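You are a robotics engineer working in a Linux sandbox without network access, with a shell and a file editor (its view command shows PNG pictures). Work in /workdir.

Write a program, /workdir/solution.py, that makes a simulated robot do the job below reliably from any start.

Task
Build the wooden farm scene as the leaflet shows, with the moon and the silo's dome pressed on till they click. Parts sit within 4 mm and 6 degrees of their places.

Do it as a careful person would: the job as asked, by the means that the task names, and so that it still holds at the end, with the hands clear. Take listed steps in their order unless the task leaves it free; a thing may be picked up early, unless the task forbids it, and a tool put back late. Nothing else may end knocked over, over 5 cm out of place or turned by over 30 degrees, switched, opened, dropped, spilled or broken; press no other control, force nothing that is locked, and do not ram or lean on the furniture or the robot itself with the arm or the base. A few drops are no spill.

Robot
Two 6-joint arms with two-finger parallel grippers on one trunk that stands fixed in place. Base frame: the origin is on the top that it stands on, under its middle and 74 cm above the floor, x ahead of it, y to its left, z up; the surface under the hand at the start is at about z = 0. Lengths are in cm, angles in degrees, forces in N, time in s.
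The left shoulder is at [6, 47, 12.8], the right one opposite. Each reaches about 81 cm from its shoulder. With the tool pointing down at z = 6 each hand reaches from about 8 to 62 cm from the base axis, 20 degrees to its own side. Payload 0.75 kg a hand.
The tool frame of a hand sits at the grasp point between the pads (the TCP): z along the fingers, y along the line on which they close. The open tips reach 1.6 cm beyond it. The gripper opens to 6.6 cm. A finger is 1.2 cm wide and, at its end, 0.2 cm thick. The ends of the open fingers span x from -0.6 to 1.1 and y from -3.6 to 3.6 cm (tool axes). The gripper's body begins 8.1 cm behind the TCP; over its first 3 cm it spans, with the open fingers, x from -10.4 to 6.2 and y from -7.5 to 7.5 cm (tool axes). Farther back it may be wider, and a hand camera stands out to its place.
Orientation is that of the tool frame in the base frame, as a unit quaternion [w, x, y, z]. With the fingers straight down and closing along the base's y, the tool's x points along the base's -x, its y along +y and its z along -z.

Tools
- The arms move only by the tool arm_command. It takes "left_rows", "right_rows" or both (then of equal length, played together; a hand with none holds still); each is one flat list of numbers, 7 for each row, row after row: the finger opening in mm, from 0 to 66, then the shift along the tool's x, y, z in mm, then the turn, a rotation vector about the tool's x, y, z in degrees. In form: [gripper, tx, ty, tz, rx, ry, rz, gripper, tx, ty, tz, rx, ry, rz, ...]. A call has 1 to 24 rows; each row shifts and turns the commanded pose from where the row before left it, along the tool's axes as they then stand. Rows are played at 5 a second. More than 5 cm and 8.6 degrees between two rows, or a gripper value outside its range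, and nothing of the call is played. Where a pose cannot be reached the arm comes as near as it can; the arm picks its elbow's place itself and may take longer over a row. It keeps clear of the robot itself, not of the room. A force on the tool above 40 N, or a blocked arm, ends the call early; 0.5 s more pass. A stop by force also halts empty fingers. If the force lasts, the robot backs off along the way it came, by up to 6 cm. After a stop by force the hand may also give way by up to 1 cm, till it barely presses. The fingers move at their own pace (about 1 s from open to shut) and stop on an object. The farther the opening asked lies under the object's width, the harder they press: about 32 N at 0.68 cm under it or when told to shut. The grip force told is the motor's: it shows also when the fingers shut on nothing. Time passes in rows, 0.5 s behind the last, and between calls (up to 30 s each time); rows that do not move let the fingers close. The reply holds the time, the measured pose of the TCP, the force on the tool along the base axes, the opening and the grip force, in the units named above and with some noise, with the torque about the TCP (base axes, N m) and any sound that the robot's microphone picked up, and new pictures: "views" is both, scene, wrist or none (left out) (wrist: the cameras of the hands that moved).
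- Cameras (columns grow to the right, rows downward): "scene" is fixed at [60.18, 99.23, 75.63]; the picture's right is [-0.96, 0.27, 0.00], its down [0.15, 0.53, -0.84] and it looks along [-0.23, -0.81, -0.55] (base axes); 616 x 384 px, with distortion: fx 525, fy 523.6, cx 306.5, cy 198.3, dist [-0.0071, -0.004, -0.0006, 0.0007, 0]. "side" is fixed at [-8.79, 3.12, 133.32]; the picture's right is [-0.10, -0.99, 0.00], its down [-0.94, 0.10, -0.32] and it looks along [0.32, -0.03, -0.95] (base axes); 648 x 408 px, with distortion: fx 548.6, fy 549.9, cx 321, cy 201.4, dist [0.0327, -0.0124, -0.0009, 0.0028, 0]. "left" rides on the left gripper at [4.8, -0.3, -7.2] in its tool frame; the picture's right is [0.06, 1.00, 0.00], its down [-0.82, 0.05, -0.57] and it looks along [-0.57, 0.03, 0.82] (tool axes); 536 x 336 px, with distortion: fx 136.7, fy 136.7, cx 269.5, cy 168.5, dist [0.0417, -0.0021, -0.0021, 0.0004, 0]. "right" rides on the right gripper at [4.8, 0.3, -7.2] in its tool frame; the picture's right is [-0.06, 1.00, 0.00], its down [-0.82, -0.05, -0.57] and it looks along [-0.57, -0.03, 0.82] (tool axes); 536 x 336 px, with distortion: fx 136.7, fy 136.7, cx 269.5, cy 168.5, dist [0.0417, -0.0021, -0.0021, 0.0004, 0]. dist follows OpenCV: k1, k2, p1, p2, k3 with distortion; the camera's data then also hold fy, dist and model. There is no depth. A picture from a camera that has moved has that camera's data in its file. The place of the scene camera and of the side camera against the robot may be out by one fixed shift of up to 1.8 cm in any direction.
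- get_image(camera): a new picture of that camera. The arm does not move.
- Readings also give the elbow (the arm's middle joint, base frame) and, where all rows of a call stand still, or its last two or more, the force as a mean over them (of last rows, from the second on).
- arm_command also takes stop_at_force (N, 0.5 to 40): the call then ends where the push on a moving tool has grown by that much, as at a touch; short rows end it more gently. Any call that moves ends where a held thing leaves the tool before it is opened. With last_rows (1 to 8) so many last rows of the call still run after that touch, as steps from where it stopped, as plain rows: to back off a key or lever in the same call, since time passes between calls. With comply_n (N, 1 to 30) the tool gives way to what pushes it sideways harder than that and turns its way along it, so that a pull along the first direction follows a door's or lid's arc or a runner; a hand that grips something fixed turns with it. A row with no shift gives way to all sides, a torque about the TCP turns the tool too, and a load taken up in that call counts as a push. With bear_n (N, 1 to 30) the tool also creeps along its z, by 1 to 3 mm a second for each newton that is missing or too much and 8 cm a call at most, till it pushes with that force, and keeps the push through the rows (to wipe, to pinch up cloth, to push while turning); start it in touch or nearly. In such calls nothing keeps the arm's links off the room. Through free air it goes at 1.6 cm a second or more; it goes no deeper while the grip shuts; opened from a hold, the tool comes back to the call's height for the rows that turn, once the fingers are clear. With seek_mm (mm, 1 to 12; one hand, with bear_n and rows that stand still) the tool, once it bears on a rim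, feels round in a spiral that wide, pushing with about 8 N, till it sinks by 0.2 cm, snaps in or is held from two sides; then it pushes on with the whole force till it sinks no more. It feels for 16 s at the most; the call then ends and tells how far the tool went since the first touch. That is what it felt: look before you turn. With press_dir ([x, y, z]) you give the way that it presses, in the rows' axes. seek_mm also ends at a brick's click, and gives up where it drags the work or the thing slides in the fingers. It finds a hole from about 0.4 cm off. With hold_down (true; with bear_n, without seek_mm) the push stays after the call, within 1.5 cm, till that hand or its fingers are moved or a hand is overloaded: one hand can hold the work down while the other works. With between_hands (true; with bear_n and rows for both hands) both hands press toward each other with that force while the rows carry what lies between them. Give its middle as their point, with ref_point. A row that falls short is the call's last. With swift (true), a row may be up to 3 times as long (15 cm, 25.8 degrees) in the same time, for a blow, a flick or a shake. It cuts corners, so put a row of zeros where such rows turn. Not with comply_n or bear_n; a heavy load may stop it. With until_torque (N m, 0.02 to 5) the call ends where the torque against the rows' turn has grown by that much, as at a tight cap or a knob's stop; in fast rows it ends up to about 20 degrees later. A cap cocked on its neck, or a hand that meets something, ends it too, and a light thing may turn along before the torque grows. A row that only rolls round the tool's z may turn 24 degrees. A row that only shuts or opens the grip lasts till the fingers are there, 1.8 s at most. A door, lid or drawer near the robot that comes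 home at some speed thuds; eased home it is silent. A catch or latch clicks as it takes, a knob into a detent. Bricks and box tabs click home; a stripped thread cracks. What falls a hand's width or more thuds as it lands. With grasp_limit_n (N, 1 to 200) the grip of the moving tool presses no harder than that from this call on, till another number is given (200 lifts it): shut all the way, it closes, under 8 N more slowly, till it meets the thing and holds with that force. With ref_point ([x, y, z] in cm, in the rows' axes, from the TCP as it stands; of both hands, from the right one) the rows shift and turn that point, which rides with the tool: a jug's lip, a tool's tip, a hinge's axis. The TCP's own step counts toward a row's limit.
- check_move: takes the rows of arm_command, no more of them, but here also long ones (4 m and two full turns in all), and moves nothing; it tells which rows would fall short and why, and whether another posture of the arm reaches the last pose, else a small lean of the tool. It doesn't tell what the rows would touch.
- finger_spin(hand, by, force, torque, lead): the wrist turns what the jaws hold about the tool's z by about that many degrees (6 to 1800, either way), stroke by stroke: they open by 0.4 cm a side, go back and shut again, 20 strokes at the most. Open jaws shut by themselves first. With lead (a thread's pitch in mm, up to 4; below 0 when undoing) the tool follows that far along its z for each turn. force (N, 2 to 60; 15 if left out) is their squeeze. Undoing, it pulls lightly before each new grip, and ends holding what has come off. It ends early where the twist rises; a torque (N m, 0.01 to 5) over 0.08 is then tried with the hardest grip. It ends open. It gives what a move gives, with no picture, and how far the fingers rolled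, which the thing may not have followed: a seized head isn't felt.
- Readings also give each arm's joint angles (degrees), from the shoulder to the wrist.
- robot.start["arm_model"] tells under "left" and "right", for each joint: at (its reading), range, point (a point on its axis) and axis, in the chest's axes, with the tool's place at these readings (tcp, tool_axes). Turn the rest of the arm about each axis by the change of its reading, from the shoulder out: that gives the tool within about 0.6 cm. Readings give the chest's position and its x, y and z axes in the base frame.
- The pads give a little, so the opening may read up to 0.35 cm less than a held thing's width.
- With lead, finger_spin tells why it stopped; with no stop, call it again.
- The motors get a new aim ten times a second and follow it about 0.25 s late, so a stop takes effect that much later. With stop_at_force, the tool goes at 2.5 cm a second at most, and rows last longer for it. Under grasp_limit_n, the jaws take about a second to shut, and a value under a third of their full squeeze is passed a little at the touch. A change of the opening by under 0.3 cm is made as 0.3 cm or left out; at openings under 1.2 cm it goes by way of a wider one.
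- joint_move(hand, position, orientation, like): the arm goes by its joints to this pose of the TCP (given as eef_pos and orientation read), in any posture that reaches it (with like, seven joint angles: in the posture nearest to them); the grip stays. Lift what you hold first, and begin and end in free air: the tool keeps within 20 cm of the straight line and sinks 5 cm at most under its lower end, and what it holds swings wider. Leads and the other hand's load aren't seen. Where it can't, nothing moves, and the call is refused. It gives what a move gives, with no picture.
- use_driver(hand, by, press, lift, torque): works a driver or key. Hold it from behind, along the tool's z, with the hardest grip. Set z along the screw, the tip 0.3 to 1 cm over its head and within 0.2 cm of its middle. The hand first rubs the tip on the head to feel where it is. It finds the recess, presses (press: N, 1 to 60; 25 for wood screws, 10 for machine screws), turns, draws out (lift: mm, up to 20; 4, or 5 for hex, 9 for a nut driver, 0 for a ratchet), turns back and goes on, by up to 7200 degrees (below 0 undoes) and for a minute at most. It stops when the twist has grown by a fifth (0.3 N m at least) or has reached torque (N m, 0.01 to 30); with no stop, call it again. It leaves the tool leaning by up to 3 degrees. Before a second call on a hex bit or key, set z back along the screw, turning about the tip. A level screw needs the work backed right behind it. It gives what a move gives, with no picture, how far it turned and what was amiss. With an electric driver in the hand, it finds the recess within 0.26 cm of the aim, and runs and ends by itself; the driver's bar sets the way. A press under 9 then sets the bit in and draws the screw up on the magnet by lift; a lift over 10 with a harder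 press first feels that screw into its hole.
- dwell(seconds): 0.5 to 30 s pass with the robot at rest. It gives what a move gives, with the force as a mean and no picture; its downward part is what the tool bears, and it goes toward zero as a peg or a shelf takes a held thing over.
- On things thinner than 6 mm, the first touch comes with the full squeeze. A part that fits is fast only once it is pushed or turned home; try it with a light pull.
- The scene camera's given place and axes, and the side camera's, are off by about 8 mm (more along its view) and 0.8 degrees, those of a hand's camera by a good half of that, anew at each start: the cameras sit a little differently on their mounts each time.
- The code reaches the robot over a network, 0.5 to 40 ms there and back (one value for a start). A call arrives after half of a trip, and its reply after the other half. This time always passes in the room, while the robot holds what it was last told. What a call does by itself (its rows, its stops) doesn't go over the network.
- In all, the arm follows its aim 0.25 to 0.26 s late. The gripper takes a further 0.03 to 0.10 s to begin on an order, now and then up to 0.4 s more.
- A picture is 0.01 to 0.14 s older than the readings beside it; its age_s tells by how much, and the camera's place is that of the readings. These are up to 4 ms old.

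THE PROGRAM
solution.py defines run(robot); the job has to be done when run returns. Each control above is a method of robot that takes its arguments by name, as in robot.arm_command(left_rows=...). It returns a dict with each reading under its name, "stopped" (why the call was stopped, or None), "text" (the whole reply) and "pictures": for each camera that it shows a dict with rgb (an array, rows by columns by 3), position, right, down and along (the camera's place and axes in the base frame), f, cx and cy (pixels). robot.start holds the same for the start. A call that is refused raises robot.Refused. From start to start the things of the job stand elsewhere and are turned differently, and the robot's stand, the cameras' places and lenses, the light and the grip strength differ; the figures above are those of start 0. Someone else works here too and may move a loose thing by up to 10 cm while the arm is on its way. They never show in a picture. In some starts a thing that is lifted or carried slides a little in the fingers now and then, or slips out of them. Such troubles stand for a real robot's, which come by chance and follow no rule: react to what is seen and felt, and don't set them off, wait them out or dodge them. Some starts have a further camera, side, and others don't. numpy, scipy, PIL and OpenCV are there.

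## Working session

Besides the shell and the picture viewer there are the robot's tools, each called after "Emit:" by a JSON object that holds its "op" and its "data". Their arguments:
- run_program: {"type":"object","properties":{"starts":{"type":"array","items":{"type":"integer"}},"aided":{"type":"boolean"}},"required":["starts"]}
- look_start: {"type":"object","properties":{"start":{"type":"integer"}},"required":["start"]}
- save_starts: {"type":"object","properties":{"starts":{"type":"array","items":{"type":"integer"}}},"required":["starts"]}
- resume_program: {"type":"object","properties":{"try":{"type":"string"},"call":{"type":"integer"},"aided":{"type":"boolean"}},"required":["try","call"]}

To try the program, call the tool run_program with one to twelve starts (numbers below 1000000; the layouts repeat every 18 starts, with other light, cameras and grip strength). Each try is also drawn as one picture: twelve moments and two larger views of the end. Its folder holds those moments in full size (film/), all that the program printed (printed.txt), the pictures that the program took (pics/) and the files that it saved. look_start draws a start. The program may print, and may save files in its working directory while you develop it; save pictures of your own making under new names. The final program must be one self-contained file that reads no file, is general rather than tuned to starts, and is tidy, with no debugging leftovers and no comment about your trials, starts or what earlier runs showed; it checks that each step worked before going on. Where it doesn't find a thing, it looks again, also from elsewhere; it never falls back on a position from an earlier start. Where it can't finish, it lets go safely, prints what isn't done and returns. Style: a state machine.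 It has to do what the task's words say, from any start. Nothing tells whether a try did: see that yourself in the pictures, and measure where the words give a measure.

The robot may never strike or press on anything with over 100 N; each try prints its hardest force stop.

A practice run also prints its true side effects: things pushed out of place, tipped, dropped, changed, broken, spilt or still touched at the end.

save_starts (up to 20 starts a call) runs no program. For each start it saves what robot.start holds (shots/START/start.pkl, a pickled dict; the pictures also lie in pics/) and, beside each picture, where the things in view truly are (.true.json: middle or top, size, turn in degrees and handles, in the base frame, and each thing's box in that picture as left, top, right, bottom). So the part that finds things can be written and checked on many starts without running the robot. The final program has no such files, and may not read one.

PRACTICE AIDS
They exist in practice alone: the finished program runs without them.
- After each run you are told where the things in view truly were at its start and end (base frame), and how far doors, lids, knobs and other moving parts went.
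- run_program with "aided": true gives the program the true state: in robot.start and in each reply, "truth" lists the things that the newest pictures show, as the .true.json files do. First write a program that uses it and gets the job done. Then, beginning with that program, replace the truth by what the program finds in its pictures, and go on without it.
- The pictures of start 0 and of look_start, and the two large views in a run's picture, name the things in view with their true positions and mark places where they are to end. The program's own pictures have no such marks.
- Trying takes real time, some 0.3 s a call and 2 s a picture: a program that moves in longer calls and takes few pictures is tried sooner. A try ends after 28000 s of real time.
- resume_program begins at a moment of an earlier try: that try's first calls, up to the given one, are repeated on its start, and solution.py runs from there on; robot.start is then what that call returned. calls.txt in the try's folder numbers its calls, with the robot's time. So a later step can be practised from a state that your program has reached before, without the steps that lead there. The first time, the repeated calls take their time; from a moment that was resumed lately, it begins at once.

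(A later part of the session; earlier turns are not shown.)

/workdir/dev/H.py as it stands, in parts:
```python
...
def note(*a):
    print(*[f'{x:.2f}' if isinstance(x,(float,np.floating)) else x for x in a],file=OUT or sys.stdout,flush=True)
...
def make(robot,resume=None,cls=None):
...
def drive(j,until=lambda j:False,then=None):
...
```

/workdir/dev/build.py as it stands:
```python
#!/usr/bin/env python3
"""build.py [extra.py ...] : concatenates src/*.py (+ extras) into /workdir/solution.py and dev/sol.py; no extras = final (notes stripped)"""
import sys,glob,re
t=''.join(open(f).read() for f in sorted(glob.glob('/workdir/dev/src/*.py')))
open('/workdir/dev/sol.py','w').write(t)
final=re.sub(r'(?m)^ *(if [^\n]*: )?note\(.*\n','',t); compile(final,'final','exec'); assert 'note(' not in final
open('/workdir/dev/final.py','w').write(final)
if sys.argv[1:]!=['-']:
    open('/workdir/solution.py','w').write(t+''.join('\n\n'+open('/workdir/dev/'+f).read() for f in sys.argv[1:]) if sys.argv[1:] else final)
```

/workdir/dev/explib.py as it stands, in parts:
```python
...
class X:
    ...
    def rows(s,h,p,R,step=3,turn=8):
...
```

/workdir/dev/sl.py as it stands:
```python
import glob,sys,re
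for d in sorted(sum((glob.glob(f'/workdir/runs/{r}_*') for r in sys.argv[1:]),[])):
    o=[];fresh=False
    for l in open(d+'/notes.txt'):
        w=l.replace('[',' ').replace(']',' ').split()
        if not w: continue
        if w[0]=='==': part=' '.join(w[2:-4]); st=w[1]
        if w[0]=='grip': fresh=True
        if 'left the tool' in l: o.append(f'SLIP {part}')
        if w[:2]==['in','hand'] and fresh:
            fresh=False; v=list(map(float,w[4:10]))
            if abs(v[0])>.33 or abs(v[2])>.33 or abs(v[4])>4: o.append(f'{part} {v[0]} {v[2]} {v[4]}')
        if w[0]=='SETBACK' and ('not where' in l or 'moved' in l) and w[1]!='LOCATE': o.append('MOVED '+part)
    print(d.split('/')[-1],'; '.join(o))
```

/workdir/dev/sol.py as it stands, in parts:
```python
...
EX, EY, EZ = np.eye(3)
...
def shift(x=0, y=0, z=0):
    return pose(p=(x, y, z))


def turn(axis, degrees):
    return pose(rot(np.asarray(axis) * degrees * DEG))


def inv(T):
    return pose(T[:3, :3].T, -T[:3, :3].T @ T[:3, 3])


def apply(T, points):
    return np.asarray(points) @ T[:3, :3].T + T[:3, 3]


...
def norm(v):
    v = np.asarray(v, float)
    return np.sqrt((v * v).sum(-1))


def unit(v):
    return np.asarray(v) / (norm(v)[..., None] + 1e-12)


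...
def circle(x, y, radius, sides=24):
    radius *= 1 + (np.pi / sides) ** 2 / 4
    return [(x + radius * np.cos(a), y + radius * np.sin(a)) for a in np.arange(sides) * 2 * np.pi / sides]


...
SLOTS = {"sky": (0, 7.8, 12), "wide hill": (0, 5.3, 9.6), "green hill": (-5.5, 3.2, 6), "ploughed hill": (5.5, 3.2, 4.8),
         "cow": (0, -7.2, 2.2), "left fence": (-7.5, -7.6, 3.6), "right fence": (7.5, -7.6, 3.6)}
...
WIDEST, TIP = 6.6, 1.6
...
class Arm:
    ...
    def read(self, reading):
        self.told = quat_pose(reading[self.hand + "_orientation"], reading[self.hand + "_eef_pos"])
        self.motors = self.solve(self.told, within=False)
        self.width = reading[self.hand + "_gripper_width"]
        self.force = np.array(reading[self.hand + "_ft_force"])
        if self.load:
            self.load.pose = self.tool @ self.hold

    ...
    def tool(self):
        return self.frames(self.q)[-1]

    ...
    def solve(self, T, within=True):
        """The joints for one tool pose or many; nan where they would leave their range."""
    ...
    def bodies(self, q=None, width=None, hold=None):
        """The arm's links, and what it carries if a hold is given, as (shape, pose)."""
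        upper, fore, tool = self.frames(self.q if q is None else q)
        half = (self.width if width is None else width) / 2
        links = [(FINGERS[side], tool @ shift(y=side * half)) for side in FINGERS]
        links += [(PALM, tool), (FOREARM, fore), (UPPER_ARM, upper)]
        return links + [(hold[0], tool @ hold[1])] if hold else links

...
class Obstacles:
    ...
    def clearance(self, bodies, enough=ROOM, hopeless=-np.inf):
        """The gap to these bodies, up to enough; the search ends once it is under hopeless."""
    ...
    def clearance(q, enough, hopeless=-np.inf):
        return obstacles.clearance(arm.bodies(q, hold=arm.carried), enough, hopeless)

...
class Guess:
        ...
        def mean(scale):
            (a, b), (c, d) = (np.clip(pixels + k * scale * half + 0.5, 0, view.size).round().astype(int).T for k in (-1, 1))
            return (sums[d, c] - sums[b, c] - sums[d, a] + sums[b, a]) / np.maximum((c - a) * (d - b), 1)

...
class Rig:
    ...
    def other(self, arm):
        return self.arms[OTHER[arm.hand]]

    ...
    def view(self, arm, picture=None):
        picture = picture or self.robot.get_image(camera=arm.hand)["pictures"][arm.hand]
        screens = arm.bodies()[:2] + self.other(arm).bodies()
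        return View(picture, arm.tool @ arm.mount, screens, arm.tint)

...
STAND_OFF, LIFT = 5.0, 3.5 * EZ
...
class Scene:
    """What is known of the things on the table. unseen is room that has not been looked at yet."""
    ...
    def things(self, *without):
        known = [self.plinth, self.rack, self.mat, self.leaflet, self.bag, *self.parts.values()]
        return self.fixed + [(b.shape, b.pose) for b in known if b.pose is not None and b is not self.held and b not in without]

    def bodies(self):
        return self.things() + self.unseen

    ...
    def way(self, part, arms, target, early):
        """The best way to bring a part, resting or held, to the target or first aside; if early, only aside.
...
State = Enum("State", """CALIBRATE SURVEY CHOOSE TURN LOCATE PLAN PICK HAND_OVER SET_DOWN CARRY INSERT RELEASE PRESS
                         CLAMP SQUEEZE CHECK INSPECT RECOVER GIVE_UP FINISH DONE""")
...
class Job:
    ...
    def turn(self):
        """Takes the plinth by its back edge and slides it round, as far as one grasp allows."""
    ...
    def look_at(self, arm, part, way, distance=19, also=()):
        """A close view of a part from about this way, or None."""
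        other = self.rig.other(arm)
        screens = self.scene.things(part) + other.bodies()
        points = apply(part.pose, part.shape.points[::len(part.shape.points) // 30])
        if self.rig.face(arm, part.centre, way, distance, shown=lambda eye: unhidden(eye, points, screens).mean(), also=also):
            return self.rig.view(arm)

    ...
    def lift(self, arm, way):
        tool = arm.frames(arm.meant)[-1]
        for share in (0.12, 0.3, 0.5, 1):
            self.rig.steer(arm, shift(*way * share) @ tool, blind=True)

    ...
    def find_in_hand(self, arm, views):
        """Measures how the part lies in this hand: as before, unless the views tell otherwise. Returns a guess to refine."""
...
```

```bash
cd /workdir/dev && cat src/e_rig.py; sed -n 1,227p src/c_arm.py
```

```text
# ---------------------------------------------------------------- moving and looking

class Setback(Exception):
    """A step did not work; the job may try it again."""


def camera_pose(picture):
    u, _, v = np.linalg.svd(np.array([picture["right"], picture["down"], picture["along"]]).T)
    return pose(u @ v, picture["position"])


def heading(azimuth, slant):
    """A direction that leans by slant from straight down toward azimuth."""
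    return turn(EZ, azimuth)[:3, :3] @ turn(EY, -slant)[:3, :3] @ -EZ


SIGHT = turn(EY, -10)
GAZES = np.array([turn(EZ, azimuth) @ turn(EY, 180 - slant) @ turn(EZ, roll) for slant in (0, 15, 30, 42, 54, 66, 78, 90)
                  for azimuth in range(0, 360, 15 if slant > 20 else 45 if slant else 360) for roll in range(0, 360, 20)])


class Rig:
    """The two arms, their cameras and the ways to move them. surroundings() lists what stands about."""

    def __init__(self, robot, surroundings):
        self.robot, self.surroundings = robot, surroundings
        self.arms = {hand: Arm(hand, robot.start) for hand in HANDS}
        self.heard = False
        for hand, arm in self.arms.items():
            arm.mount = arm.given_mount = inv(arm.told) @ camera_pose(robot.start["pictures"][hand])
            arm.tint = np.zeros(3)
            robot.joint_move(hand=hand, position=robot.start[hand + "_eef_pos"], orientation=robot.start[hand + "_orientation"])

    def other(self, arm):
        return self.arms[OTHER[arm.hand]]

    def obstacles(self, arm):
        other = self.other(arm)
        return Obstacles(self.surroundings() + other.bodies(hold=other.carried))

    def command(self, arm, rows):
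        """Plays rows; tells whether all of them were played as given."""
        reply = self.robot.arm_command(**{arm.hand + "_rows": [float(v) for row in rows for v in row]})
        self.heard |= "snap" in reply["text"]
        for each in self.arms.values():
            each.read(reply)
        whole = not (reply["stopped"] or "out of reach" in reply["text"])
        if not whole:
            arm.take_aim(arm.motors)
            arm.meant = arm.q
        return whole

    def play(self, arm, aims, pace=3.5, rest=1):
        """Leads the motors through these aims, with at most pace cm to a row."""
        rows, passed = [], []
        for start, end in zip([arm.aim] + aims, aims):
            count, excess = 0, 1.1
            while excess > 1:
                count = int(count * excess) + 1
                joints = np.linspace(start, end, count + 1)
                poses = [arm.frames(q)[-1] for q in joints]
                steps = np.array([gap(inv(a) @ b, np.eye(4)) for a, b in zip(poses, poses[1:])])
                excess = max(norm(steps[:, :3]).max(), norm(steps[:, 3:]).max() / (2.3 * DEG), np.abs(end - start).max() / count / 3) / pace
            rows += [[10 * arm.opening, *(10 * step[:3]), *(step[3:] / DEG)] for step in steps]
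            passed += list(joints[1:])
        rows += [[10 * arm.opening, 0, 0, 0, 0, 0, 0]] * rest
        passed += [passed[-1] if passed else arm.aim] * rest
        for k in range(0, len(rows), 24):
            for aim in passed[k:k + 24]:
                arm.take_aim(aim)
            if not self.command(arm, rows[k:k + 24]):
                return False
        return True

    def follow(self, arm, path, blind=False, pace=3.5, rest=0):
        """Leads the joints along path, allowing for sag and friction; if blind, the lag that they have is not made up for."""
        start = arm.meant if blind else arm.q
        sag, drag, aims = arm.aim - arm.drag - start, arm.drag, []
        for a, b in zip([start, *path], path):
            drag, before = np.where(np.abs(b - a) > 0.04 + 0.15 * arm.friction, arm.friction * np.sign(b - a), drag), drag
            aims += [q + sag + drag for q in ((a, b) if np.abs(drag - before).max() > 0.3 else (b,))]
        arm.meant = path[-1]
        if not self.play(arm, aims, pace, rest):
            raise Setback(f"the {arm.hand} arm was stopped on its way")

    def steer(self, arm, tool, blind=False, pace=1.0, rest=0):
        """Moves the tool straight to this pose."""
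        start = arm.frames(arm.meant if blind else arm.q)[-1]
        way = gap(tool, start)
        count = int(max(norm(way[:3]), 15 * norm(way[3:])) / pace) + 1
        poses = np.array([nudge(start, way * (k + 1) / count) for k in range(count)])
        if not arm.reaches(poses):
            raise Setback(f"the {arm.hand} arm cannot reach there")
        self.follow(arm, arm.solve(poses, within=False), blind, pace + 1, rest)

    def relax(self, arm):
        """Takes back the part of the aim that only presses."""
        self.play(arm, [arm.aim - arm.meant + arm.q], rest=0)
        arm.meant = arm.q

    def grip(self, arm, opening):
        """Moves the fingers, and waits till they are still."""
        opening = float(np.clip(opening, 0, WIDEST))
        if opening != arm.opening:
            arm.opening = opening
            for _ in range(4):
                before = arm.width
                self.play(arm, [], rest=2)
                if abs(arm.width - before) < 0.03:
                    break

    def travel(self, arm, goal, first=True):
        """Takes the arm through free air to these joints, if need be after parking the idle arm; tells whether there was a way."""
        if np.isnan(goal).any():
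            return False
        obstacles, other = self.obstacles(arm), self.other(arm)
        path = route(arm, goal, obstacles, ROOM) or route(arm, goal, obstacles, 0.6 * ROOM)
        if not path and first and not other.load and not other.parked and self.travel(other, PARKED, False):
            note("NB parked other")
            return self.travel(arm, goal, False)
        if not path: note("NB hard route", arm.hand)
        path = path or route(arm, goal, obstacles, 0.6 * ROOM, 1) or route(arm, goal, obstacles, 0.4 * ROOM, 2)
        if not path:
            return False
        last = ([arm.q] + path)[-2] - goal
        self.follow(arm, path[:-1] + [goal + last * min(0.5, 5 / (norm(last * REACH_PER_DEGREE) + 1e-6))], rest=1)
        self.follow(arm, [goal], pace=1.5, rest=2)
        return True

    def park(self, arm):
        if not arm.parked and not self.travel(arm, PARKED):
            raise Setback(f"the {arm.hand} arm has no way out")
        if not arm.load:
            self.grip(arm, WIDEST)

    def view(self, arm, picture=None):
        picture = picture or self.robot.get_image(camera=arm.hand)["pictures"][arm.hand]
        screens = arm.bodies()[:2] + self.other(arm).bodies()
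        return View(picture, arm.tool @ arm.mount, screens, arm.tint)

    def face(self, arm, target, way, distance, roll=None, shown=None, also=(), room=3.0):
        """Brings the camera to where it sees target from about this way and distance; tells whether it could.

        shown(eye) may give the share of the subject that is in sight; also are further bodies to keep clear of.
        """
        ranges = np.repeat([1, 1.25, 1.6], len(GAZES))
        tools = np.tile(GAZES @ inv(SIGHT), (3, 1, 1))
        sights = np.tile(GAZES[:, :3, 2], (3, 1))
        eyes = target - sights * distance * ranges[:, None]
        tools[:, :3, 3] = eyes - tools[:, :3, :3] @ arm.mount[:3, 3]
        joints = arm.solve(tools)
        cost = strain(joints) + 2 * np.log(ranges) + 3 * norm(sights - unit(way)) ** 2 + norm(joints - arm.q) / 400
        if roll is not None:
            cost += ((joints[:, 5] - roll) / 60) ** 2
        other = self.other(arm)
        obstacles = Obstacles(self.surroundings() + other.bodies(hold=other.carried) + list(also))
        options, seen = [], {}
        for k in np.argsort(cost):
            if not np.isfinite(cost[k]) or (len(options) >= 4 and cost[k] > sorted(options)[3][0]):
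                break
            key = tuple(eyes[k].round())
            if key not in seen:
                seen[key] = shown(eyes[k]) if shown else 1
            if seen[key] > 0.2 and obstacles.clearance(arm.bodies(joints[k], WIDEST), room, room) >= room:
                options.append((cost[k] + 4 * (1 - seen[key]), k))
        arrived = any(self.travel(arm, joints[k]) for _, k in sorted(options)[:4])
        if arrived:
            self.grip(arm, WIDEST)
        return arrived


def calibrate(arms, sightings, plinth):
    """Finds the joint offsets, the camera mounts and the plinth's pose that fit all sightings (arm, read joints, edges).

    Returns the plinth's pose and each sighting's typical miss in pixels.
    """
    spread = np.array(([3] * 6 + [0.4] * 3 + [0.5 * DEG] * 3) * 2 + [10, 10, 0.1, 0.1 * DEG, 0.1 * DEG, 20 * DEG])
    plinth = level(plinth, DECK)

    def misses(x):
        x = x * spread
        for arm, own in zip(arms, x[:24].reshape(2, 12)):
            arm.offsets, arm.mount = own[:6], nudge(arm.given_mount, own[6:])
        place = nudge(plinth, x[24:])
        return [((e.view.project(apply(place, e.own), arm.frames(read + arm.offsets)[-1] @ arm.mount) - e.at) * e.across).sum(1) - e.miss
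                for arm, read, e in sightings]

    weights = 0.5 * np.concatenate([np.sqrt(e.weight * (np.abs(e.left) < 0.8)) for _, _, e in sightings])
    x = least_squares(lambda x: np.concatenate([np.concatenate(misses(x)) * weights, x]), np.zeros(30), method="lm", ftol=1e-4).x
    return nudge(plinth, (x * spread)[24:]), np.array([np.median(np.abs(miss)) for miss in misses(x)])


# ---------------------------------------------------------------- the arms

UPPER, BEND, FORE, HAND = 30.585, 11.227, 30.0, 19.975
LOWEST, HIGHEST = np.array([-60, -70, 21, -165, 14, -165]), np.array([150, 64, 160, 165, 110, 165])
PARKED = np.array([15.0, -38, 118, 0, 85, 0])
WIDEST, TIP = 6.6, 1.6


def finger_shape(side):
    sections = ((-7.5, 0, 3.7, 2.85), (-4.8, 0.15, 5.5, 2.85), (0, 0.25, 2.1, 0.85), (TIP, 0.3, 1.1, 0.3))
    rings = [[(*p, z) for p in rectangle(x, side * thick / 2, wide, thick)] for z, x, wide, thick in sections]
    return Shape().loft(rings[:3], "black").loft(rings[2:], "black").done(1)


FINGERS = {side: finger_shape(side) for side in (1, -1)}
PALM = (Shape().box(3.4, 14.9, -9.7, -7.45, "black").box(6, 8, -13, -7.45, "black")
        .box(4.4, 4.6, -12.5, -8.2, "black", (-8.2, 0)).box(4, 4, -13.5, -10.5, "black", (-5, 0))
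        .box(3.2, 1.8, -9.3, -7.2, "black", (4.6, 0)).box(6.6, 7, -22.5, -13, "black").done(1))
FOREARM = Shape().box(6.5, 8, -3, FORE + 2, "black").done(2)
UPPER_ARM = Shape().box(9, 10, 9, UPPER + 3, "black", (-2, 0)).done(2)


class Arm:
    """One arm. Its joints q are the true ones: what the motors read, plus offsets found with its camera.

    aim is what the motors are told, drag is the part of it that friction takes up,
    and meant is where that aim would put the joints if the hand touched nothing.
    """

    def __init__(self, hand, reading):
        self.hand = hand
        side = 1 if hand == "right" else -1
        self.shoulder = np.array([6, -47 * side, reading["chest position"][2]])
        self.signs = np.array([side, 1, 1, side, 1, side])
        self.offsets, self.mount = np.zeros(6), None
        self.load = self.grasp = self.hold = None
        self.read(reading)
        self.aim, self.meant, self.drag, self.opening = self.q, self.q, np.zeros(6), WIDEST

    def read(self, reading):
        self.told = quat_pose(reading[self.hand + "_orientation"], reading[self.hand + "_eef_pos"])
        self.motors = self.solve(self.told, within=False)
        self.width = reading[self.hand + "_gripper_width"]
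        self.force = np.array(reading[self.hand + "_ft_force"])
        if self.load:
            self.load.pose = self.tool @ self.hold

    @property
    def q(self):
        return self.motors + self.offsets

    @property
    def tool(self):
        return self.frames(self.q)[-1]

    @property
    def lag(self):
        """How far the tool is kept from where it is meant to be."""
        return self.frames(self.meant)[-1][:3, 3] - self.tool[:3, 3]

    @property
    def friction(self):
        """The degrees by which each motor's aim has to lead before the joint moves."""
        reach = norm((apply(self.tool, -HAND * EZ) - self.shoulder)[:2])
        return np.array([0.08, 0.015 * reach, 0.38, 0.13, 0.18, 0.13])

    def take_aim(self, aim):
        self.aim, self.drag = aim, np.clip(self.drag + aim - self.aim, -self.friction, self.friction)

    def frames(self, q):
        """The poses of the upper arm, the forearm and the tool."""
        a = q * self.signs
        waist = shift(*self.shoulder) @ turn(EZ, a[0])
        upper = waist @ turn(EY, a[1] + BEND)
        fore = upper @ shift(z=UPPER) @ turn(EY, a[2] - BEND)
        return upper, fore, fore @ shift(z=FORE) @ turn(EZ, a[3]) @ turn(EY, a[4]) @ turn(EZ, a[5]) @ shift(z=HAND)

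    def solve(self, T, within=True):
        """The joints for one tool pose or many; nan where they would leave their range."""
        x, y, z = np.moveaxis(T[..., :3, 3] - HAND * T[..., :3, 2] - self.shoulder, -1, 0)
        elbow = np.arccos(np.clip((x * x + y * y + z * z - UPPER ** 2 - FORE ** 2) / (2 * UPPER * FORE), -1, 1))
        waist = np.arctan2(y, x)
        lean = np.arctan2(np.hypot(x, y), z) - np.arctan2(FORE * np.sin(elbow), UPPER + FORE * np.cos(elbow))
        cw, sw, cp, sp = (f(a)[..., None] for a in (waist, lean + elbow) for f in (np.cos, np.sin))
        outward, v = cw * T[..., 0, :3] + sw * T[..., 1, :3], cw * T[..., 1, :3] - sw * T[..., 0, :3]
        u, w = cp * outward - sp * T[..., 2, :3], sp * outward + cp * T[..., 2, :3]
        q = np.stack([waist, lean - BEND * DEG, elbow + BEND * DEG, np.arctan2(v[..., 2], u[..., 2]),
                      np.arccos(np.clip(w[..., 2], -1, 1)), np.arctan2(w[..., 1], -w[..., 0])], -1) / DEG * self.signs
        return np.where(((q > LOWEST) & (q < HIGHEST)).all(-1)[..., None], q, np.nan) if within else q

    def reaches(self, T):
        """Whether the tool can take these poses if the joints may go a little past the range that plans keep to."""
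        q = self.solve(T, within=False)
        return (q > LOWEST - 6).all() and (q < HIGHEST + 6).all()

    def nimble(self, point):
        """The joint changes that shift this point of the hand by a cm along each axis, sparing the joints that stick."""
        own = inv(self.tool) @ shift(*point)
        rates = np.array([gap(self.frames(self.q + d)[-1] @ own, shift(*point)) for d in 0.1 * np.eye(6)]).T / 0.1
        terms = np.vstack([rates[:3] / 0.02, rates[3:] / [[DEG], [DEG], [0.4 * DEG]], np.diag([0.5, 25, 6, 0.5, 0.5, 0.5])])
        return np.linalg.pinv(terms)[:, :3] / 0.02

    def bodies(self, q=None, width=None, hold=None):
        """The arm's links, and what it carries if a hold is given, as (shape, pose)."""
        upper, fore, tool = self.frames(self.q if q is None else q)
        half = (self.width if width is None else width) / 2
        links = [(FINGERS[side], tool @ shift(y=side * half)) for side in FINGERS]
        links += [(PALM, tool), (FOREARM, fore), (UPPER_ARM, upper)]
        return links + [(hold[0], tool @ hold[1])] if hold else links

    @property
    def parked(self):
        return np.abs(self.q - PARKED).max() < 6

    @property
    def holding(self):
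        return abs(self.width - self.grasp.width + 0.1) < 0.35

    @property
    def carried(self):
        return (self.load.shape, self.hold) if self.load else None


def strain(q):
    """How awkward joint angles are: zero well inside their range, inf outside it."""
    room = np.minimum((q - LOWEST) / [10, 10, 40, 40, 20, 25], (HIGHEST - q) / [10, 10, 20, 40, 20, 25])
    return np.nan_to_num((np.clip(1 - room, 0, 1) ** 2).sum(-1), nan=np.inf)


# ---------------------------------------------------------------- keeping clear

REACH_PER_DEGREE = np.array([60, 55, 45, 22, 24, 11]) * DEG
ROOM = 2.5


class Obstacles:
    def __init__(self, bodies):
        self.bodies = list(bodies)
        self.items = [(solid, T, inv(T)) for shape, T in bodies for solid in shape.solids]
        corners = [apply(T, solid.corners) for solid, T, _ in self.items]
        self.low, self.high = np.array([c.min(0) for c in corners]), np.array([c.max(0) for c in corners])

    def plus(self, bodies):
        return Obstacles(self.bodies + bodies) if bodies else self

    def clearance(self, bodies, enough=ROOM, hopeless=-np.inf):
        """The gap to these bodies, up to enough; the search ends once it is under hopeless."""
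        for shape, T in bodies:
            back = inv(T)
            for solid in shape.solids:
                skin = apply(T, solid.skin)
                apart = norm(np.maximum(np.maximum(self.low - skin.max(0), skin.min(0) - self.high), 0))
                for k in np.argsort(apart):
                    if apart[k] > max(enough, 0):
                        break
                    other, place, into = self.items[k]
                    enough = min(enough, other.nearest(apply(into, skin), enough),
                                 solid.nearest(apply(back @ place, other.skin), enough))
                    if enough < hopeless:
                        return enough
        return enough


def route(arm, goal, obstacles, margin, effort=0):
    """Joint waypoints from where the arm is to goal that keep this margin, or None. With effort it feels its way out of corners."""
    def clearance(q, enough, hopeless=-np.inf):
        return obstacles.clearance(arm.bodies(q, hold=arm.carried), enough, hopeless)

    def marks(q):
        return apply(arm.frames(q)[-1], [(0, 0, 6), (-10, 0, -10), (0, 7, -8), (0, -7, -8), (0, 0, -HAND)])

    def spare(q):
        here = marks(q)
        needed = min(margin, *(room - 0.15 + 0.15 * norm(here - there).max() for room, there in ends))
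        return clearance(q, needed + 4, needed) - needed

    def open_between(a, b):
        travel = 3 * max(norm(marks(a + (b - a) * (k + 1) / 3) - marks(a + (b - a) * k / 3)).max() for k in range(3)) + 1e-6
        gone = 0.5
        while gone < travel:
            left = spare(a + (b - a) * gone / travel)
            if left < 0:
                return False
            gone += left + 1
        return True

    def usable(joints):
        return [q for q in joints if (q > LOWEST).all() and (q < HIGHEST).all() and spare(q) > 0]

    def into_the_open(q):
        for size in np.linspace(2, 7, 8):
            shifted = arm.solve(np.array([shift(*size * unit(way)) @ arm.frames(q)[-1] for way in chance.normal(size=(15, 3))]))
            turned = q + size * chance.normal(size=(15, 6)) * [0.6, 0.6, 0.6, 2, 2, 2]
            options = sorted(usable([*shifted, *turned]), key=lambda other: -clearance(other, 15))
            q = next((other for other in options if open_between(q, other)), q)
            yield q

    ends = [(clearance(q, ROOM), marks(q)) for q in (arm.q, goal)]
    if open_between(arm.q, goal):
        return [goal]
    chance = np.random.default_rng(effort)
    nodes = [arm.solve(shift(z=up) @ arm.frames(q)[-1] @ shift(z=-back))
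             for q in (arm.q, goal) for up, back in ((4, 0), (10, 0), (18, 0), (0, 5), (0, 10), (6, 6), (12, 8))]
    for share in np.linspace(0, 1, 60):
        raised = np.array([0, -30, 15, 0, 0, 0]) * chance.random()
        nodes.append(arm.q + share * (goal - arm.q) + raised + chance.normal(size=6) * [8, 4, 8, 12, 12, 15])
    nodes += [q for end in (arm.q, goal) * effort for q in into_the_open(end)]
    nodes = np.array([arm.q, goal] + usable(nodes))
    cost = norm((nodes[:, None] - nodes) * REACH_PER_DEGREE) + 3
    tested = set()
    for _ in range(250 * (1 + effort)):
        length, before = dijkstra(cost, indices=1, return_predecessors=True)
        if np.isinf(length[0]):
            break
        chain = [0]
        while chain[-1] != 1:
            chain.append(before[chain[-1]])
        for a, b in zip(chain, chain[1:]):
            if (a, b) not in tested and not open_between(*(nodes[[b, a]] if b == 1 else nodes[[a, b]])):
                cost[a, b] = cost[b, a] = 0
                break
            tested.add((a, b))
        else:
            return list(nodes[chain[1:]])
    return None
```

```bash
cd /workdir/dev && python3 sl.py 026 027 029 030 032 033 034 036 040 2>/dev/null | awk 'NF>1' | cut -c1-200; cat res.py r3.py r4.py r0.py; cat > t2.py <<'E'
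import pickle,glob,collections,numpy as np
Q=collections.defaultdict(list)
for d in sorted(glob.glob('/workdir/runs/04[01]_*')):
    fits=pickle.load(open(d+'/log.pkl','rb'))['fits']; by=collections.defaultdict(list)
    for f in fits:
        if f['by']=='find_in_hand': by[f['calls']].append(f)
    for c,fs in by.items():
        f=max(fs,key=lambda f:sum(e[2].sum() for e in f['edges'][0])/(5+sum(len(e[2]) for e in f['edges'][0])))
        k=f['part']+(' BAD' if d.endswith('100') and f['part']=='green hill' else '')
        Q[k].append([e[2].mean() if len(e[2])>25 else np.nan for e in f['edges'][0]][:2])
for k,q in Q.items(): q=np.array([x for x in q if len(x)==2]); print(k,np.sort(q[:,0])[:4].round(2),np.sort(q[:,1])[:4].round(2),np.nanmax(q,0).round(2))
E
python3 t2.py
```

```text
026_start36 moon -0.15 -0.04 4.59; wide hill -0.13 0.09 4.55; autumn tree 0.49 -0.18 -17.7; SLIP autumn tree
026_start37 moon -0.18 -0.01 5.88; wide hill -0.24 0.36 0.12
026_start39 moon 0.11 0.11 -4.39
026_start41 MOVED barn; dome 0.07 0.01 -5.18
027_start43 SLIP None; SLIP None; SLIP None; SLIP None
027_start45 SLIP None; SLIP None; SLIP None; SLIP None
027_start51 SLIP None; SLIP None; SLIP None; SLIP None
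029_start44 moon 0.1 -0.16 -4.7
029_start45 SLIP None; MOVED None; SLIP None; left fence -0.09 0.43 -0.08
029_start46 dome 0.3 -0.01 -9.67
029_start49 autumn tree 0.12 -0.35 -2.24
029_start51 SLIP None; SLIP None; moon 0.22 0.04 -8.8
032_start59 green hill -0.12 0.07 6.64; SLIP house roof
032_start61 autumn tree 0.14 -0.19 -18.55
034_start61 MOVED None; silo -0.06 0.4 -0.29
034_start63 MOVED moon
034_start64 house -0.01 0.48 1.11
034_start65 barn roof -0.06 0.36 1.1
034_start67 moon 0.03 -0.07 -4.08
034_start68 moon 0.14 -0.07 -5.0
034_start69 MOVED barn
036_start72 autumn tree 0.24 -0.09 -9.93; autumn tree 0.3 -0.19 -15.64
036_start75 SLIP barn roof
036_start78 MOVED house
036_start80 wide hill 1.49 0.57 0.22; barn roof -0.37 0.95 0.23; autumn tree 0.04 0.02 -4.33
040_start81 SLIP barn roof
040_start83 barn roof -0.23 0.48 0.44
040_start86 barn roof 0.12 0.43 0.4
040_start88 MOVED sky; barn -0.04 0.53 -0.43
040_start90 moon -0.26 0.06 6.27; barn roof 0.36 1.36 0.79
040_start92 MOVED moon
"""res.py RUN STATE PART [n] : writes R.py (RESUME string) for the n-th (default last) snapshot of that state, prints the call number"""
import sys,glob,pickle,base64
d=sorted(glob.glob(f'/workdir/runs/{sys.argv[1]}*'))[-1]; S=pickle.load(open(d+'/log.pkl','rb'))['snaps']
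s=[s for s in S if s['state']==sys.argv[2] and str(s['part'])==sys.argv[3]][int(sys.argv[4]) if sys.argv[4:] else -1]
open('/workdir/dev/R.py','w').write('RESUME=%r\n'%base64.b64encode(pickle.dumps(s)).decode()); print(d.split('/')[-1],s['calls'])
def run(robot):
    j=make(robot,globals().get('RESUME')); p=j.part
    drive(j,lambda j:p.seated)
DROP=['ploughed hill','green hill','silo','tall fir','left fir','right fir','autumn tree','cow','left fence','right fence']
def run(robot):
    drive(make(robot,globals().get('RESUME')))
def run(robot):
    drive(make(robot,globals().get('RESUME')))
sky [0.49 0.51 0.53 0.55] [0.54 0.58 0.59 0.61] [1.   0.97]
moon [0.54 0.55 0.57 0.57] [0.69 0.89 0.9  0.91] [0.81 1.  ]
wide hill [0.57 0.63 0.64 0.69] [0.71 0.74 0.75 0.78] [1. 1.]
ploughed hill [0.41 0.43 0.49 0.51] [0.66 0.68 0.7  0.75] [1. 1.]
green hill [0.49 0.55 0.55 0.55] [0.76 0.81 0.81 0.82] [0.88 0.99]
house [0.56 0.72 0.72 0.74] [0.72 0.72 0.74 0.77] [1.   0.98]
silo [0.57 0.58 0.61 0.61] [0.88 0.92 0.92 0.93] [0.88 1.  ]
barn [0.75 0.79 0.79 0.8 ] [0.59 0.6  0.65 0.69] [1. 1.]
house roof [0.47 0.5  0.5  0.54] [0.6  0.62 0.62 0.63] [0.81 0.9 ]
dome [0.71 0.75 0.79 0.8 ] [0.91 0.96 0.96 0.97] [1. 1.]
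barn roof [0.54 0.54 0.56 0.58] [0.65 0.7  0.72 0.73] [1.   0.99]
tall fir [0.46 0.48 0.51 0.52] [0.5  0.62 0.76 0.76] [0.84 0.98]
left fir [0.53 0.56 0.58 0.61] [0.44 0.52 0.59 0.68] [0.93 1.  ]
right fir [0.32 0.47 0.58 0.59] [0.71 0.89 0.96 0.97] [0.9 1. ]
autumn tree [0.83 0.84 0.86 0.87] [0.78 0.79 0.79 0.8 ] [1. 1.]
cow [0.34 0.37 0.43 0.44] [0.28 0.29 0.3  0.34] [0.85 0.63]
left fence [0.67 0.69 0.7  0.73] [0.58 0.59 0.63 0.63] [0.97 0.9 ]
right fence [0.65 0.69 0.69 0.71] [0.56 0.68 0.68 0.68] [0.96 0.93]
green hill BAD [0.07 0.2  0.32 0.35] [0.02 0.09 0.1  0.14] [0.81 0.24]
```

```bash
cd /workdir/dev && python3 res.py 041_start100 CARRY 'green hill' 0 && cat > r5.py <<'E'
def run(robot):
    j=make(robot,globals().get('RESUME')); rig=j.rig
    def t():
        r=robot.get_image(camera='scene'); note('T',[(x.get('middle') or x.get('top'),x.get('size'),x.get('turn')) for x in r['truth'] if 'green' in x['name']],j.part.centre)
    t(); cmd=rig.command
    def c(arm,rows):
        ok=True
        for k in range(0,len(rows),2): ok&=cmd(arm,rows[k:k+2]); t()
        return ok
    rig.command=c
    drive(j,lambda j:j.state is not State.CARRY)
E
python3 build.py H.py R.py r5.py; python3 -c "
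import json,glob
print(json.load(open(glob.glob('/workdir/shots/*/pics/*scene.true.json')[0]))[:1] if isinstance(json.load(open(glob.glob('/workdir/shots/*/pics/*scene.true.json')[0])),list) else str(json.load(open(glob.glob('/workdir/shots/*/pics/*scene.true.json')[0])))[:600])"
```

```text
041_start100 427
{'time_s': 0.0, 'things': [{'name': 'farm plinth', 'centre': [35.0, 3.0, 2.5], 'size': [24.0, 18.4, 3.7], 'yaw': -90.0, 'tilt': 0, 'foot_top_z': [0.6, 4.3], 'box': [249, 164, 363, 258]}, {'name': 'night sky panel', 'centre': [51.6, 30.0, 8.4], 'size': [21.0, 15.5, 1.3], 'yaw': -90.0, 'tilt': 90, 'foot_top_z': [0.6, 16.1], 'box': [219, 229, 248, 391]}, {'name': 'wide hill', 'centre': [44.5, 30.0, 5.3], 'size': [21.0, 0.6, 9.4], 'yaw': -90.0, 'tilt': 0, 'foot_top_z': [0.6, 10.0], 'box': [267, 245, 301, 379]}, {'name': 'dark green hill', 'centre': [38.0, 36.5, 3.7], 'size': [10.0, 0.6, 6.1], 'yaw
```

```bash
cd /workdir/dev && sed -i "s/(x.get('middle') or x.get('top'),x.get('size'),x.get('turn'))/(x.get('centre'),x.get('tilt'))/" r5.py && python3 build.py H.py R.py r5.py
```

```text
(no output)
```

Emit:
{"op": "resume_program", "data": {"try": "041_start100", "call": 427, "aided": true}}

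```text
start 100: the program ran to its end; ended at 630 s after 1 calls; force stops 0; side effects: farm green is still touched; picture: runs/042_start100/film.png
truly, at the start (base frame, cm): farm plinth middle [35.0, 3.0, 2.5], turned -90.0 degrees; night sky panel middle [51.6, 30.0, 8.4], turned -90.0 degrees; wide hill middle [44.5, 30.0, 5.3], turned -90.0 degrees; dark green hill middle [38.0, 36.5, 3.7], turned -90.0 degrees; ploughed hill middle [38.0, 23.5, 3.4], turned -90.0 degrees; picket fence middle [31.5, 36.0, 2.6], turned -90.0 degrees; picket fence middle [31.5, 25.0, 2.6], turned -90.0 degrees; wooden cow middle [25.0, 30.4, 3.0], turned -90.0 degrees; tall fir middle [50.0, -5.0, 5.0], turned 71.0 degrees; short fir middle [40.5, -33.4, 4.0], turned 156.0 degrees; short fir middle [62.7, -31.4, 1.2], turned 67.0 degrees; autumn tree middle [48.8, -34.1, 3.3], turned 120.0 degrees; wooden barn middle [52.5, 13.0, 2.8], turned 161.0 degrees; barn roof middle [33.0, -17.0, 2.1], turned -90.0 degrees; wooden house middle [34.0, -34.7, 3.0], turned 53.0 degrees; house roof middle [19.2, -22.8, 1.7], turned 90.0 degrees
truly, at the end (base frame, cm): farm plinth middle [34.9, 3.0, 2.5], turned -90.0 degrees; night sky panel middle [42.4, 3.0, 9.7], turned -90.0 degrees; wide hill middle [40.2, 3.0, 6.6], turned -90.0 degrees; dark green hill middle [37.9, 37.5, 4.7], turned -90.0 degrees; ploughed hill middle [38.1, -2.5, 4.7], turned -90.0 degrees; picket fence middle [31.5, 36.0, 2.6], turned -90.0 degrees; picket fence middle [31.5, 25.0, 2.6], turned -90.0 degrees; wooden cow middle [25.0, 30.3, 3.0], turned -90.0 degrees; tall fir middle [50.0, -5.0, 5.0], turned 71.0 degrees; short fir middle [40.5, -33.4, 4.0], turned 156.0 degrees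; short fir middle [62.7, -31.4, 1.2], turned 67.0 degrees; autumn tree middle [48.8, -34.1, 3.3], turned 120.0 degrees; wooden barn middle [52.5, 13.0, 2.8], turned 161.0 degrees; barn roof middle [33.0, -17.0, 2.1], turned -90.0 degrees; wooden house middle [34.0, -34.7, 3.0], turned 53.0 degrees; house roof middle [19.2, -22.8, 1.7], turned 90.0 degrees
```

```bash
cd /workdir/dev && cat ../runs/042_start100/notes.txt | cut -c1-300; grep -h "grip_force" ../runs/042_start100/printed.txt | head -3; cat > t1.py <<'E'
from ana import *
for d in sorted(glob.glob('/workdir/runs/04[01]_*')):
    S=pickle.load(open(d+'/log.pkl','rb'))['snaps']; o=[]
    for n in ('wide hill','green hill'):
        s=[s for s in S if s['state']=='CARRY' and s['part']==n][0]; h=inv(s['arms']['left']['hold'])
        o.append(f"{apply(h,(.3,0,1.6))[[0,2]]} {np.degrees(np.arctan2(-h[2,2],h[0,2])):.0f} w{s['arms']['left']['width']}")
    print(d[-8:],*o)
E
python3 t1.py
```

```text
T [([37.9, 37.5, 4.7], 14)] [37.87 36.83  7.14]
== CARRY green hill call 427 cpu 1
SETBACK CARRY green hill 'NoneType' object has no attribute 'arm' Traceback (most recent call last):
  File "solution.py", line 1727, in step
    self.state = getattr(self, self.state.name.lower())()
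                 ~~~~~~~~~~~~~~~~~~~~~~~~~~~~~~~~~~~~~~^^
  File "solution.py", line 2059, in carry
    part, rig, arm = self.part, self.rig, self.put.arm
                                          ^^^^^^^^^^^^
AttributeError: 'NoneType' object has no attribute 'arm'

_start81 [-8.97  7.67] 27 w0.56 [-3.9   5.02] 27 w0.49
_start82 [-8.95  7.67] 27 w0.55 [-3.78  5.02] 27 w0.47
_start83 [-8.9   7.65] 27 w0.57 [-3.83  5.05] 27 w0.48
_start84 [-8.97  7.75] 27 w0.58 [-3.85  5.06] 27 w0.49
_start85 [-8.89  7.63] 27 w0.56 [-3.78  5.05] 27 w0.48
_start86 [-8.93  7.59] 27 w0.56 [-3.84  4.96] 27 w0.48
_start87 [-8.96  7.59] 27 w0.55 [-3.85  4.98] 27 w0.47
_start88 [-8.95  7.68] 27 w0.56 [-3.75  4.87] 27 w0.5
_start89 [-8.89  7.74] 27 w0.56 [-3.47  4.7 ] 27 w0.48
_start90 [-8.89  7.73] 27 w0.56 [-3.51  4.79] 27 w0.48
_start91 [-8.96  7.48] 27 w0.56 [-3.78  5.02] 27 w0.49
_start92 [-8.93  7.55] 27 w0.56 [-3.62  3.82] 27 w0.49
start100 [-8.92  7.65] 27 w0.58 [-3.79  4.94] 27 w0.61
start101 [-9.03  7.48] 27 w0.56 [-3.57  4.81] 27 w0.48
start102 [-9.    7.93] 27 w0.56 [-3.54  4.08] 27 w0.47
start103 [-8.92  7.69] 27 w0.58 [-3.81  4.98] 27 w0.49
_start89 [-8.85  7.69] 27 w0.56 [-3.76  5.05] 27 w0.48
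_start93 [-9.01  7.52] 27 w0.56 [-3.8  5. ] 27 w0.5
_start94 [-8.86  7.53] 27 w0.56 [-3.83  5.  ] 27 w0.48
_start95 [-8.94  7.51] 27 w0.56 [-3.87  5.05] 27 w0.48
_start96 [-8.88  7.58] 27 w0.58 [-3.77  5.01] 27 w0.48
_start97 [-8.82  7.68] 27 w0.55 [-3.8   5.04] 27 w0.47
_start98 [-9.    7.63] 27 w0.56 [-3.83  5.08] 27 w0.48
_start99 [-8.91  7.58] 27 w0.55 [-3.81  4.93] 27 w0.48
```

```bash
cd /workdir/dev && cat > t1.py <<'E'
import pickle,glob,numpy as np
for d in sorted(glob.glob('/workdir/runs/04[01]_*')+glob.glob('/workdir/runs/036_*')):
    D=pickle.load(open(d+'/log.pkl','rb')); S=D['snaps']; last={}
    for m in D['moves']:
        if m[0]!='move': continue
        if m[14]:
            if m[3] in last and abs(m[8]-last[m[3]])>0.055: print(d[-8:],m[1],m[2],[s['part'] for s in S if s['calls']<m[1]][-1],last[m[3]],m[8])
            last[m[3]]=m[8]
        else: last.pop(m[3],None)
E
python3 t1.py | grep -v "INSERT\|CLAMP" | head -50
```

```text
_start75 898 CARRY barn roof 3.92 0.0
_start80 286 PICK wide hill 0.62 0.5
_start80 929 PICK barn roof 3.92 4.02
_start80 930 PICK barn roof 4.02 3.89
_start81 872 PICK barn roof 3.92 0.0
_start83 1073 PICK left fir 2.13 2.19
_start83 1074 PICK left fir 2.19 2.13
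_start87 1293 CARRY autumn tree 2.61 2.42
_start90 1093 CARRY barn roof 3.96 3.87
_start92 381 PICK ploughed hill 0.49 0.56
_start92 382 PICK ploughed hill 0.56 0.49
_start92 741 CARRY house roof 3.53 3.46
start100 427 PICK green hill 0.47 0.61
start100 428 CARRY green hill 0.61 0.47
_start96 546 PICK house 4.06 4.19
_start96 547 PICK house 4.19 4.06
_start97 1176 CARRY autumn tree 2.6 2.45
_start99 560 PICK house 4.07 4.18
_start99 561 PICK house 4.18 4.07
_start99 688 PICK barn 4.88 4.97
_start99 689 CARRY barn 4.97 4.88
```

```bash
cd /workdir/dev && cp -r src /workdir/dev/src_041 && cat > e1.py <<'E'
from ed import *
S('''State = Enum("State", """CALIBRATE SURVEY CHOOSE TURN LOCATE PLAN PICK HAND_OVER SET_DOWN CARRY INSERT RELEASE PRESS
                         CLAMP SQUEEZE''','''State = Enum("State", """CALIBRATE SURVEY CHOOSE TURN LOCATE PLAN PICK EXAMINE HAND_OVER SET_DOWN CARRY INSERT RELEASE
                         PRESS CLAMP SQUEEZE''')
S('''    HAND_OVER, SET_DOWN                 change''','''    EXAMINE                             look whether it has turned in the fingers
    HAND_OVER, SET_DOWN                 change''')
S('''        self.lift(arm, LIFT)
        return self.onward
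''','''        self.lift(arm, LIFT)
        overhang = norm((self.part.centre - arm.tool[:3, 3])[:2])
        return State.EXAMINE if self.part.long and overhang > 3 else self.onward

    def side_view(self, arm, toward, also=()):
        """Lets the other hand look at what this one holds, across the fingers and somewhat this way. Returns both hands' views."""
        part, self.viewer = self.part, self.rig.other(arm)
        side = arm.tool[:3, 1] * np.sign(arm.tool[:3, 1] @ (part.centre - self.viewer.shoulder))
        self.views = list(filter(None, [self.look_at(self.viewer, part, unit(side + 0.5 * toward), max(17, 2 * part.shape.radius), also)]))
        return self.views + [self.rig.view(arm)]

    def examine(self):
        """Looks how the part lies in the fingers, and lifts it till it is seen to hang free."""
        part, arm = self.part, next(arm for arm in self.arms if arm.load)
        before = arm.hold
        for _ in range(4):
            views = self.side_view(arm, -EZ, arm.bodies(arm.solve(shift(*LIFT) @ arm.tool, within=False)))
            if len(views) < 2:
                break
            with contextlib.suppress(Setback):
                self.find_in_hand(arm, views)
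                if Obstacles(self.scene.things()).clearance([(part.shape, part.pose)], 0.5) >= 0.5:
                    break
            self.lift(arm, LIFT)
        moved = norm(apply(arm.hold - before, part.shape.corners)).max()
        note("NB examined" if moved > 1 or _ else "examined", moved, _, len(views))
        return self.onward if self.way and moved < 1 else State.PLAN
''')
S('''        giver, taker, self.viewer = giving.arm, taking.arm, taking.arm
''','''        giver = giving.arm
''')
S('''        side = giver.tool[:3, 1] * np.sign(giver.tool[:3, 1] @ (part.centre - taker.shoulder))
        self.views = list(filter(None, [self.look_at(taker, part, unit(side + 0.5 * taking.tool[:3, 2]), 17)]))
        self.find_in_hand(giver, self.views + [rig.view(giver)])
''','''        self.find_in_hand(giver, self.side_view(giver, taking.tool[:3, 2]))
''')
S('''        for reach in (0.3, 0.9):
            slides = [shift(x, 0, z) for x, z in [(0, 0), *circle(0, 0, reach, 6)]]
            slides += [turn(axis, k * 20 * reach) for axis in axes for k in (-2, -1, 1, 2)]
''','''        for reach, angles in [(0.3, (6, 12)), (0.9, (18, 36))] + [(1.5, range(27, 140, 12))] * part.long:
            slides = [shift(x, 0, z) for x, z in [(0, 0), *circle(0, 0, reach, 6)]]
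            slides += [PAD @ turn(axis, way * angle) @ inv(PAD) for axis in axes for angle in angles for way in (1, -1)]
''')
S('''        if guess.quality < 0.28:''','''        if guess.quality < (0.4 if part.long else 0.28):''')
S('''WIDEST, TIP = 6.6, 1.6
''','''WIDEST, TIP, PAD = 6.6, 1.6, shift(0.3, 0, 0.6)
''')
S('''        self.round, self.swivels = turns > 4, name == "autumn tree"''','''        self.round, self.long, self.swivels = turns > 4, name in SLOTS and shape.radius > 5, name == "autumn tree"''')
S('''            return State.PLAN if holders else State.LOCATE''','''            return State.EXAMINE if holders else State.LOCATE''')
S('''        rig, part = self.rig, self.part
        for arm in self.arms:
            if arm.load and''','''        rig, part, self.way = self.rig, self.part, None
        for arm in self.arms:
            if arm.load and''')
E
python3 e1.py && python3 res.py 041_start100 LOCATE 'green hill' 0 && python3 build.py H.py R.py r3.py && python3 -c "
exec(open('sol.py').read())
print({n:(round(p.shape.radius,1),bool(p.long)) for n,p in Scene().parts.items()})"
```

```text
041_start100 400
{'sky': (np.float64(12.4), True), 'moon': (np.float64(1.8), False), 'wide hill': (np.float64(11.3), True), 'ploughed hill': (np.float64(5.7), True), 'green hill': (np.float64(5.9), True), 'house': (np.float64(3.6), False), 'silo': (np.float64(3.6), False), 'barn': (np.float64(3.8), False), 'house roof': (np.float64(3.3), False), 'dome': (np.float64(1.9), False), 'barn roof': (np.float64(3.7), False), 'tall fir': (np.float64(4.4), False), 'left fir': (np.float64(3.4), False), 'right fir': (np.float64(3.4), False), 'autumn tree': (np.float64(2.7), False), 'cow': (np.float64(2.8), False), 'left fence': (np.float64(3.3), False), 'right fence': (np.float64(3.3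), False)}
```

Emit:
{"op": "resume_program", "data": {"try": "041_start100", "call": 400}}

```text
start 100: the program ran to its end; ended at 692 s after 86 calls; force stops 0; side effects: none; picture: runs/043_start100/film.png
truly, at the start (base frame, cm): farm plinth middle [35.0, 3.0, 2.5], turned -90.0 degrees; night sky panel middle [51.6, 30.0, 8.4], turned -90.0 degrees; wide hill middle [44.5, 30.0, 5.3], turned -90.0 degrees; dark green hill middle [38.0, 36.5, 3.7], turned -90.0 degrees; ploughed hill middle [38.0, 23.5, 3.4], turned -90.0 degrees; picket fence middle [31.5, 36.0, 2.6], turned -90.0 degrees; picket fence middle [31.5, 25.0, 2.6], turned -90.0 degrees; wooden cow middle [25.0, 30.4, 3.0], turned -90.0 degrees; tall fir middle [50.0, -5.0, 5.0], turned 71.0 degrees; short fir middle [40.5, -33.4, 4.0], turned 156.0 degrees; short fir middle [62.7, -31.4, 1.2], turned 67.0 degrees; autumn tree middle [48.8, -34.1, 3.3], turned 120.0 degrees; wooden barn middle [52.5, 13.0, 2.8], turned 161.0 degrees; barn roof middle [33.0, -17.0, 2.1], turned -90.0 degrees; wooden house middle [34.0, -34.7, 3.0], turned 53.0 degrees; house roof middle [19.2, -22.8, 1.7], turned 90.0 degrees
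truly, at the end (base frame, cm): farm plinth middle [34.9, 3.0, 2.5], turned -90.0 degrees; night sky panel middle [42.4, 3.0, 9.7], turned -90.0 degrees; wide hill middle [40.2, 3.0, 6.6], turned -90.0 degrees; dark green hill middle [4.4, -23.1, 0.3], turned -128.0 degrees; ploughed hill middle [38.1, -2.5, 4.7], turned -90.0 degrees; picket fence middle [31.5, 36.0, 2.6], turned -90.0 degrees; picket fence middle [31.5, 25.0, 2.6], turned -90.0 degrees; wooden cow middle [25.0, 30.3, 3.0], turned -90.0 degrees; tall fir middle [50.0, -5.0, 5.0], turned 71.0 degrees; short fir middle [40.5, -33.4, 4.0], turned 156.0 degrees; short fir middle [62.7, -31.4, 1.2], turned 67.0 degrees; autumn tree middle [48.8, -34.1, 3.3], turned 120.0 degrees; wooden barn middle [52.5, 13.0, 2.8], turned 161.0 degrees; barn roof middle [33.0, -17.0, 2.1], turned -90.0 degrees; wooden house middle [34.0, -34.7, 3.0], turned 53.0 degrees; house roof middle [19.2, -22.8, 1.7], turned 90.0 degrees
Stopped because can't multiply sequence by non-int of type 'numpy.bool'. Not done: green hill, house, silo, barn, house roof, dome, barn roof, tall fir, left fir, right fir, autumn tree, cow, left fence, right fence.
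```

```bash
cd /workdir/dev && ./w 043_start100 400 900 | cut -c1-200 | head -70
```

```text
== LOCATE green hill call 400
located 0.91 [-0.09 -0.05 0.02 0.19 -0.26 -0.07]
== PLAN green hill call 410
plan left left False 4.14 (-4.2, 0, 5.3)
== PICK green hill call 410
again 0.88 48.79 63.25 [-0.03 0.01 0. 0.12 0.03 0.1]
grip 0.47 [-0.02 0.07 -0.02 0.12 -0.04 0.01]
== EXAMINE green hill call 427
SETBACK EXAMINE green hill can't multiply sequence by non-int of type 'numpy.bool' Traceback (most recent call last):
 File "solution.py", line 1728, in step
 self.state = getattr(self, self.state.name.lower())()
 ~~~~~~~~~~~~~~~~~~~~~~~~~~~~~~~~~~~~~~^^
 File "solution.py", line 2043, in examine
 self.find_in_hand(arm, views)
 ~~~~~~~~~~~~~~~~~^^^^^^^^^^^^
 File "solution.py", line 2117, in find_in_hand
 for reach, angles in [(0.3, (6, 12)), (0.9, (18, 36))] + [(1.5, range(27, 140, 12))] * part.long:
 ~~~~~~~~~~~~~~~~~~~~~~~~~~~~^~~~~~~~~~~
TypeError: can't multiply sequence by non-int of type 'numpy.bool'
== RECOVER green hill call 432
plinth 0.60 0.60 [-0.05 0.01 -0.17 0.13 0.53 -0.19]
== EXAMINE green hill call 434
SETBACK EXAMINE green hill can't multiply sequence by non-int of type 'numpy.bool' Traceback (most recent call last):
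 File "solution.py", line 1728, in step
 self.state = getattr(self, self.state.name.lower())()
 ~~~~~~~~~~~~~~~~~~~~~~~~~~~~~~~~~~~~~~^^
 File "solution.py", line 2043, in examine
 self.find_in_hand(arm, views)
 ~~~~~~~~~~~~~~~~~^^^^^^^^^^^^
 File "solution.py", line 2117, in find_in_hand
 for reach, angles in [(0.3, (6, 12)), (0.9, (18, 36))] + [(1.5, range(27, 140, 12))] * part.long:
 ~~~~~~~~~~~~~~~~~~~~~~~~~~~~^~~~~~~~~~~
TypeError: can't multiply sequence by non-int of type 'numpy.bool'
== RECOVER green hill call 438
plinth 0.61 0.61 [-0.02 -0.02 -0. 0.01 -0. -0.02]
== EXAMINE green hill call 440
SETBACK EXAMINE green hill can't multiply sequence by non-int of type 'numpy.bool' Traceback (most recent call last):
 File "solution.py", line 1728, in step
 self.state = getattr(self, self.state.name.lower())()
 ~~~~~~~~~~~~~~~~~~~~~~~~~~~~~~~~~~~~~~^^
 File "solution.py", line 2043, in examine
 self.find_in_hand(arm, views)
 ~~~~~~~~~~~~~~~~~^^^^^^^^^^^^
 File "solution.py", line 2117, in find_in_hand
 for reach, angles in [(0.3, (6, 12)), (0.9, (18, 36))] + [(1.5, range(27, 140, 12))] * part.long:
 ~~~~~~~~~~~~~~~~~~~~~~~~~~~~^~~~~~~~~~~
TypeError: can't multiply sequence by non-int of type 'numpy.bool'
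== RECOVER green hill call 444
plinth 0.60 0.60 [0. 0. 0. 0.01 -0. -0.03]
== EXAMINE green hill call 446
SETBACK EXAMINE green hill can't multiply sequence by non-int of type 'numpy.bool' Traceback (most recent call last):
 File "solution.py", line 1728, in step
 self.state = getattr(self, self.state.name.lower())()
 ~~~~~~~~~~~~~~~~~~~~~~~~~~~~~~~~~~~~~~^^
 File "solution.py", line 2043, in examine
 self.find_in_hand(arm, views)
 ~~~~~~~~~~~~~~~~~^^^^^^^^^^^^
 File "solution.py", line 2117, in find_in_hand
 for reach, angles in [(0.3, (6, 12)), (0.9, (18, 36))] + [(1.5, range(27, 140, 12))] * part.long:
 ~~~~~~~~~~~~~~~~~~~~~~~~~~~~^~~~~~~~~~~
TypeError: can't multiply sequence by non-int of type 'numpy.bool'
== RECOVER green hill call 450
plinth 0.61 0.61 [-0. -0.01 -0.01 -0.02 0. 0.04]
== EXAMINE green hill call 452
SETBACK EXAMINE green hill can't multiply sequence by non-int of type 'numpy.bool' Traceback (most recent call last):
 File "solution.py", line 1728, in step
 self.state = getattr(self, self.state.name.lower())()
 ~~~~~~~~~~~~~~~~~~~~~~~~~~~~~~~~~~~~~~^^
 File "solution.py", line 2043, in examine
 self.find_in_hand(arm, views)
```

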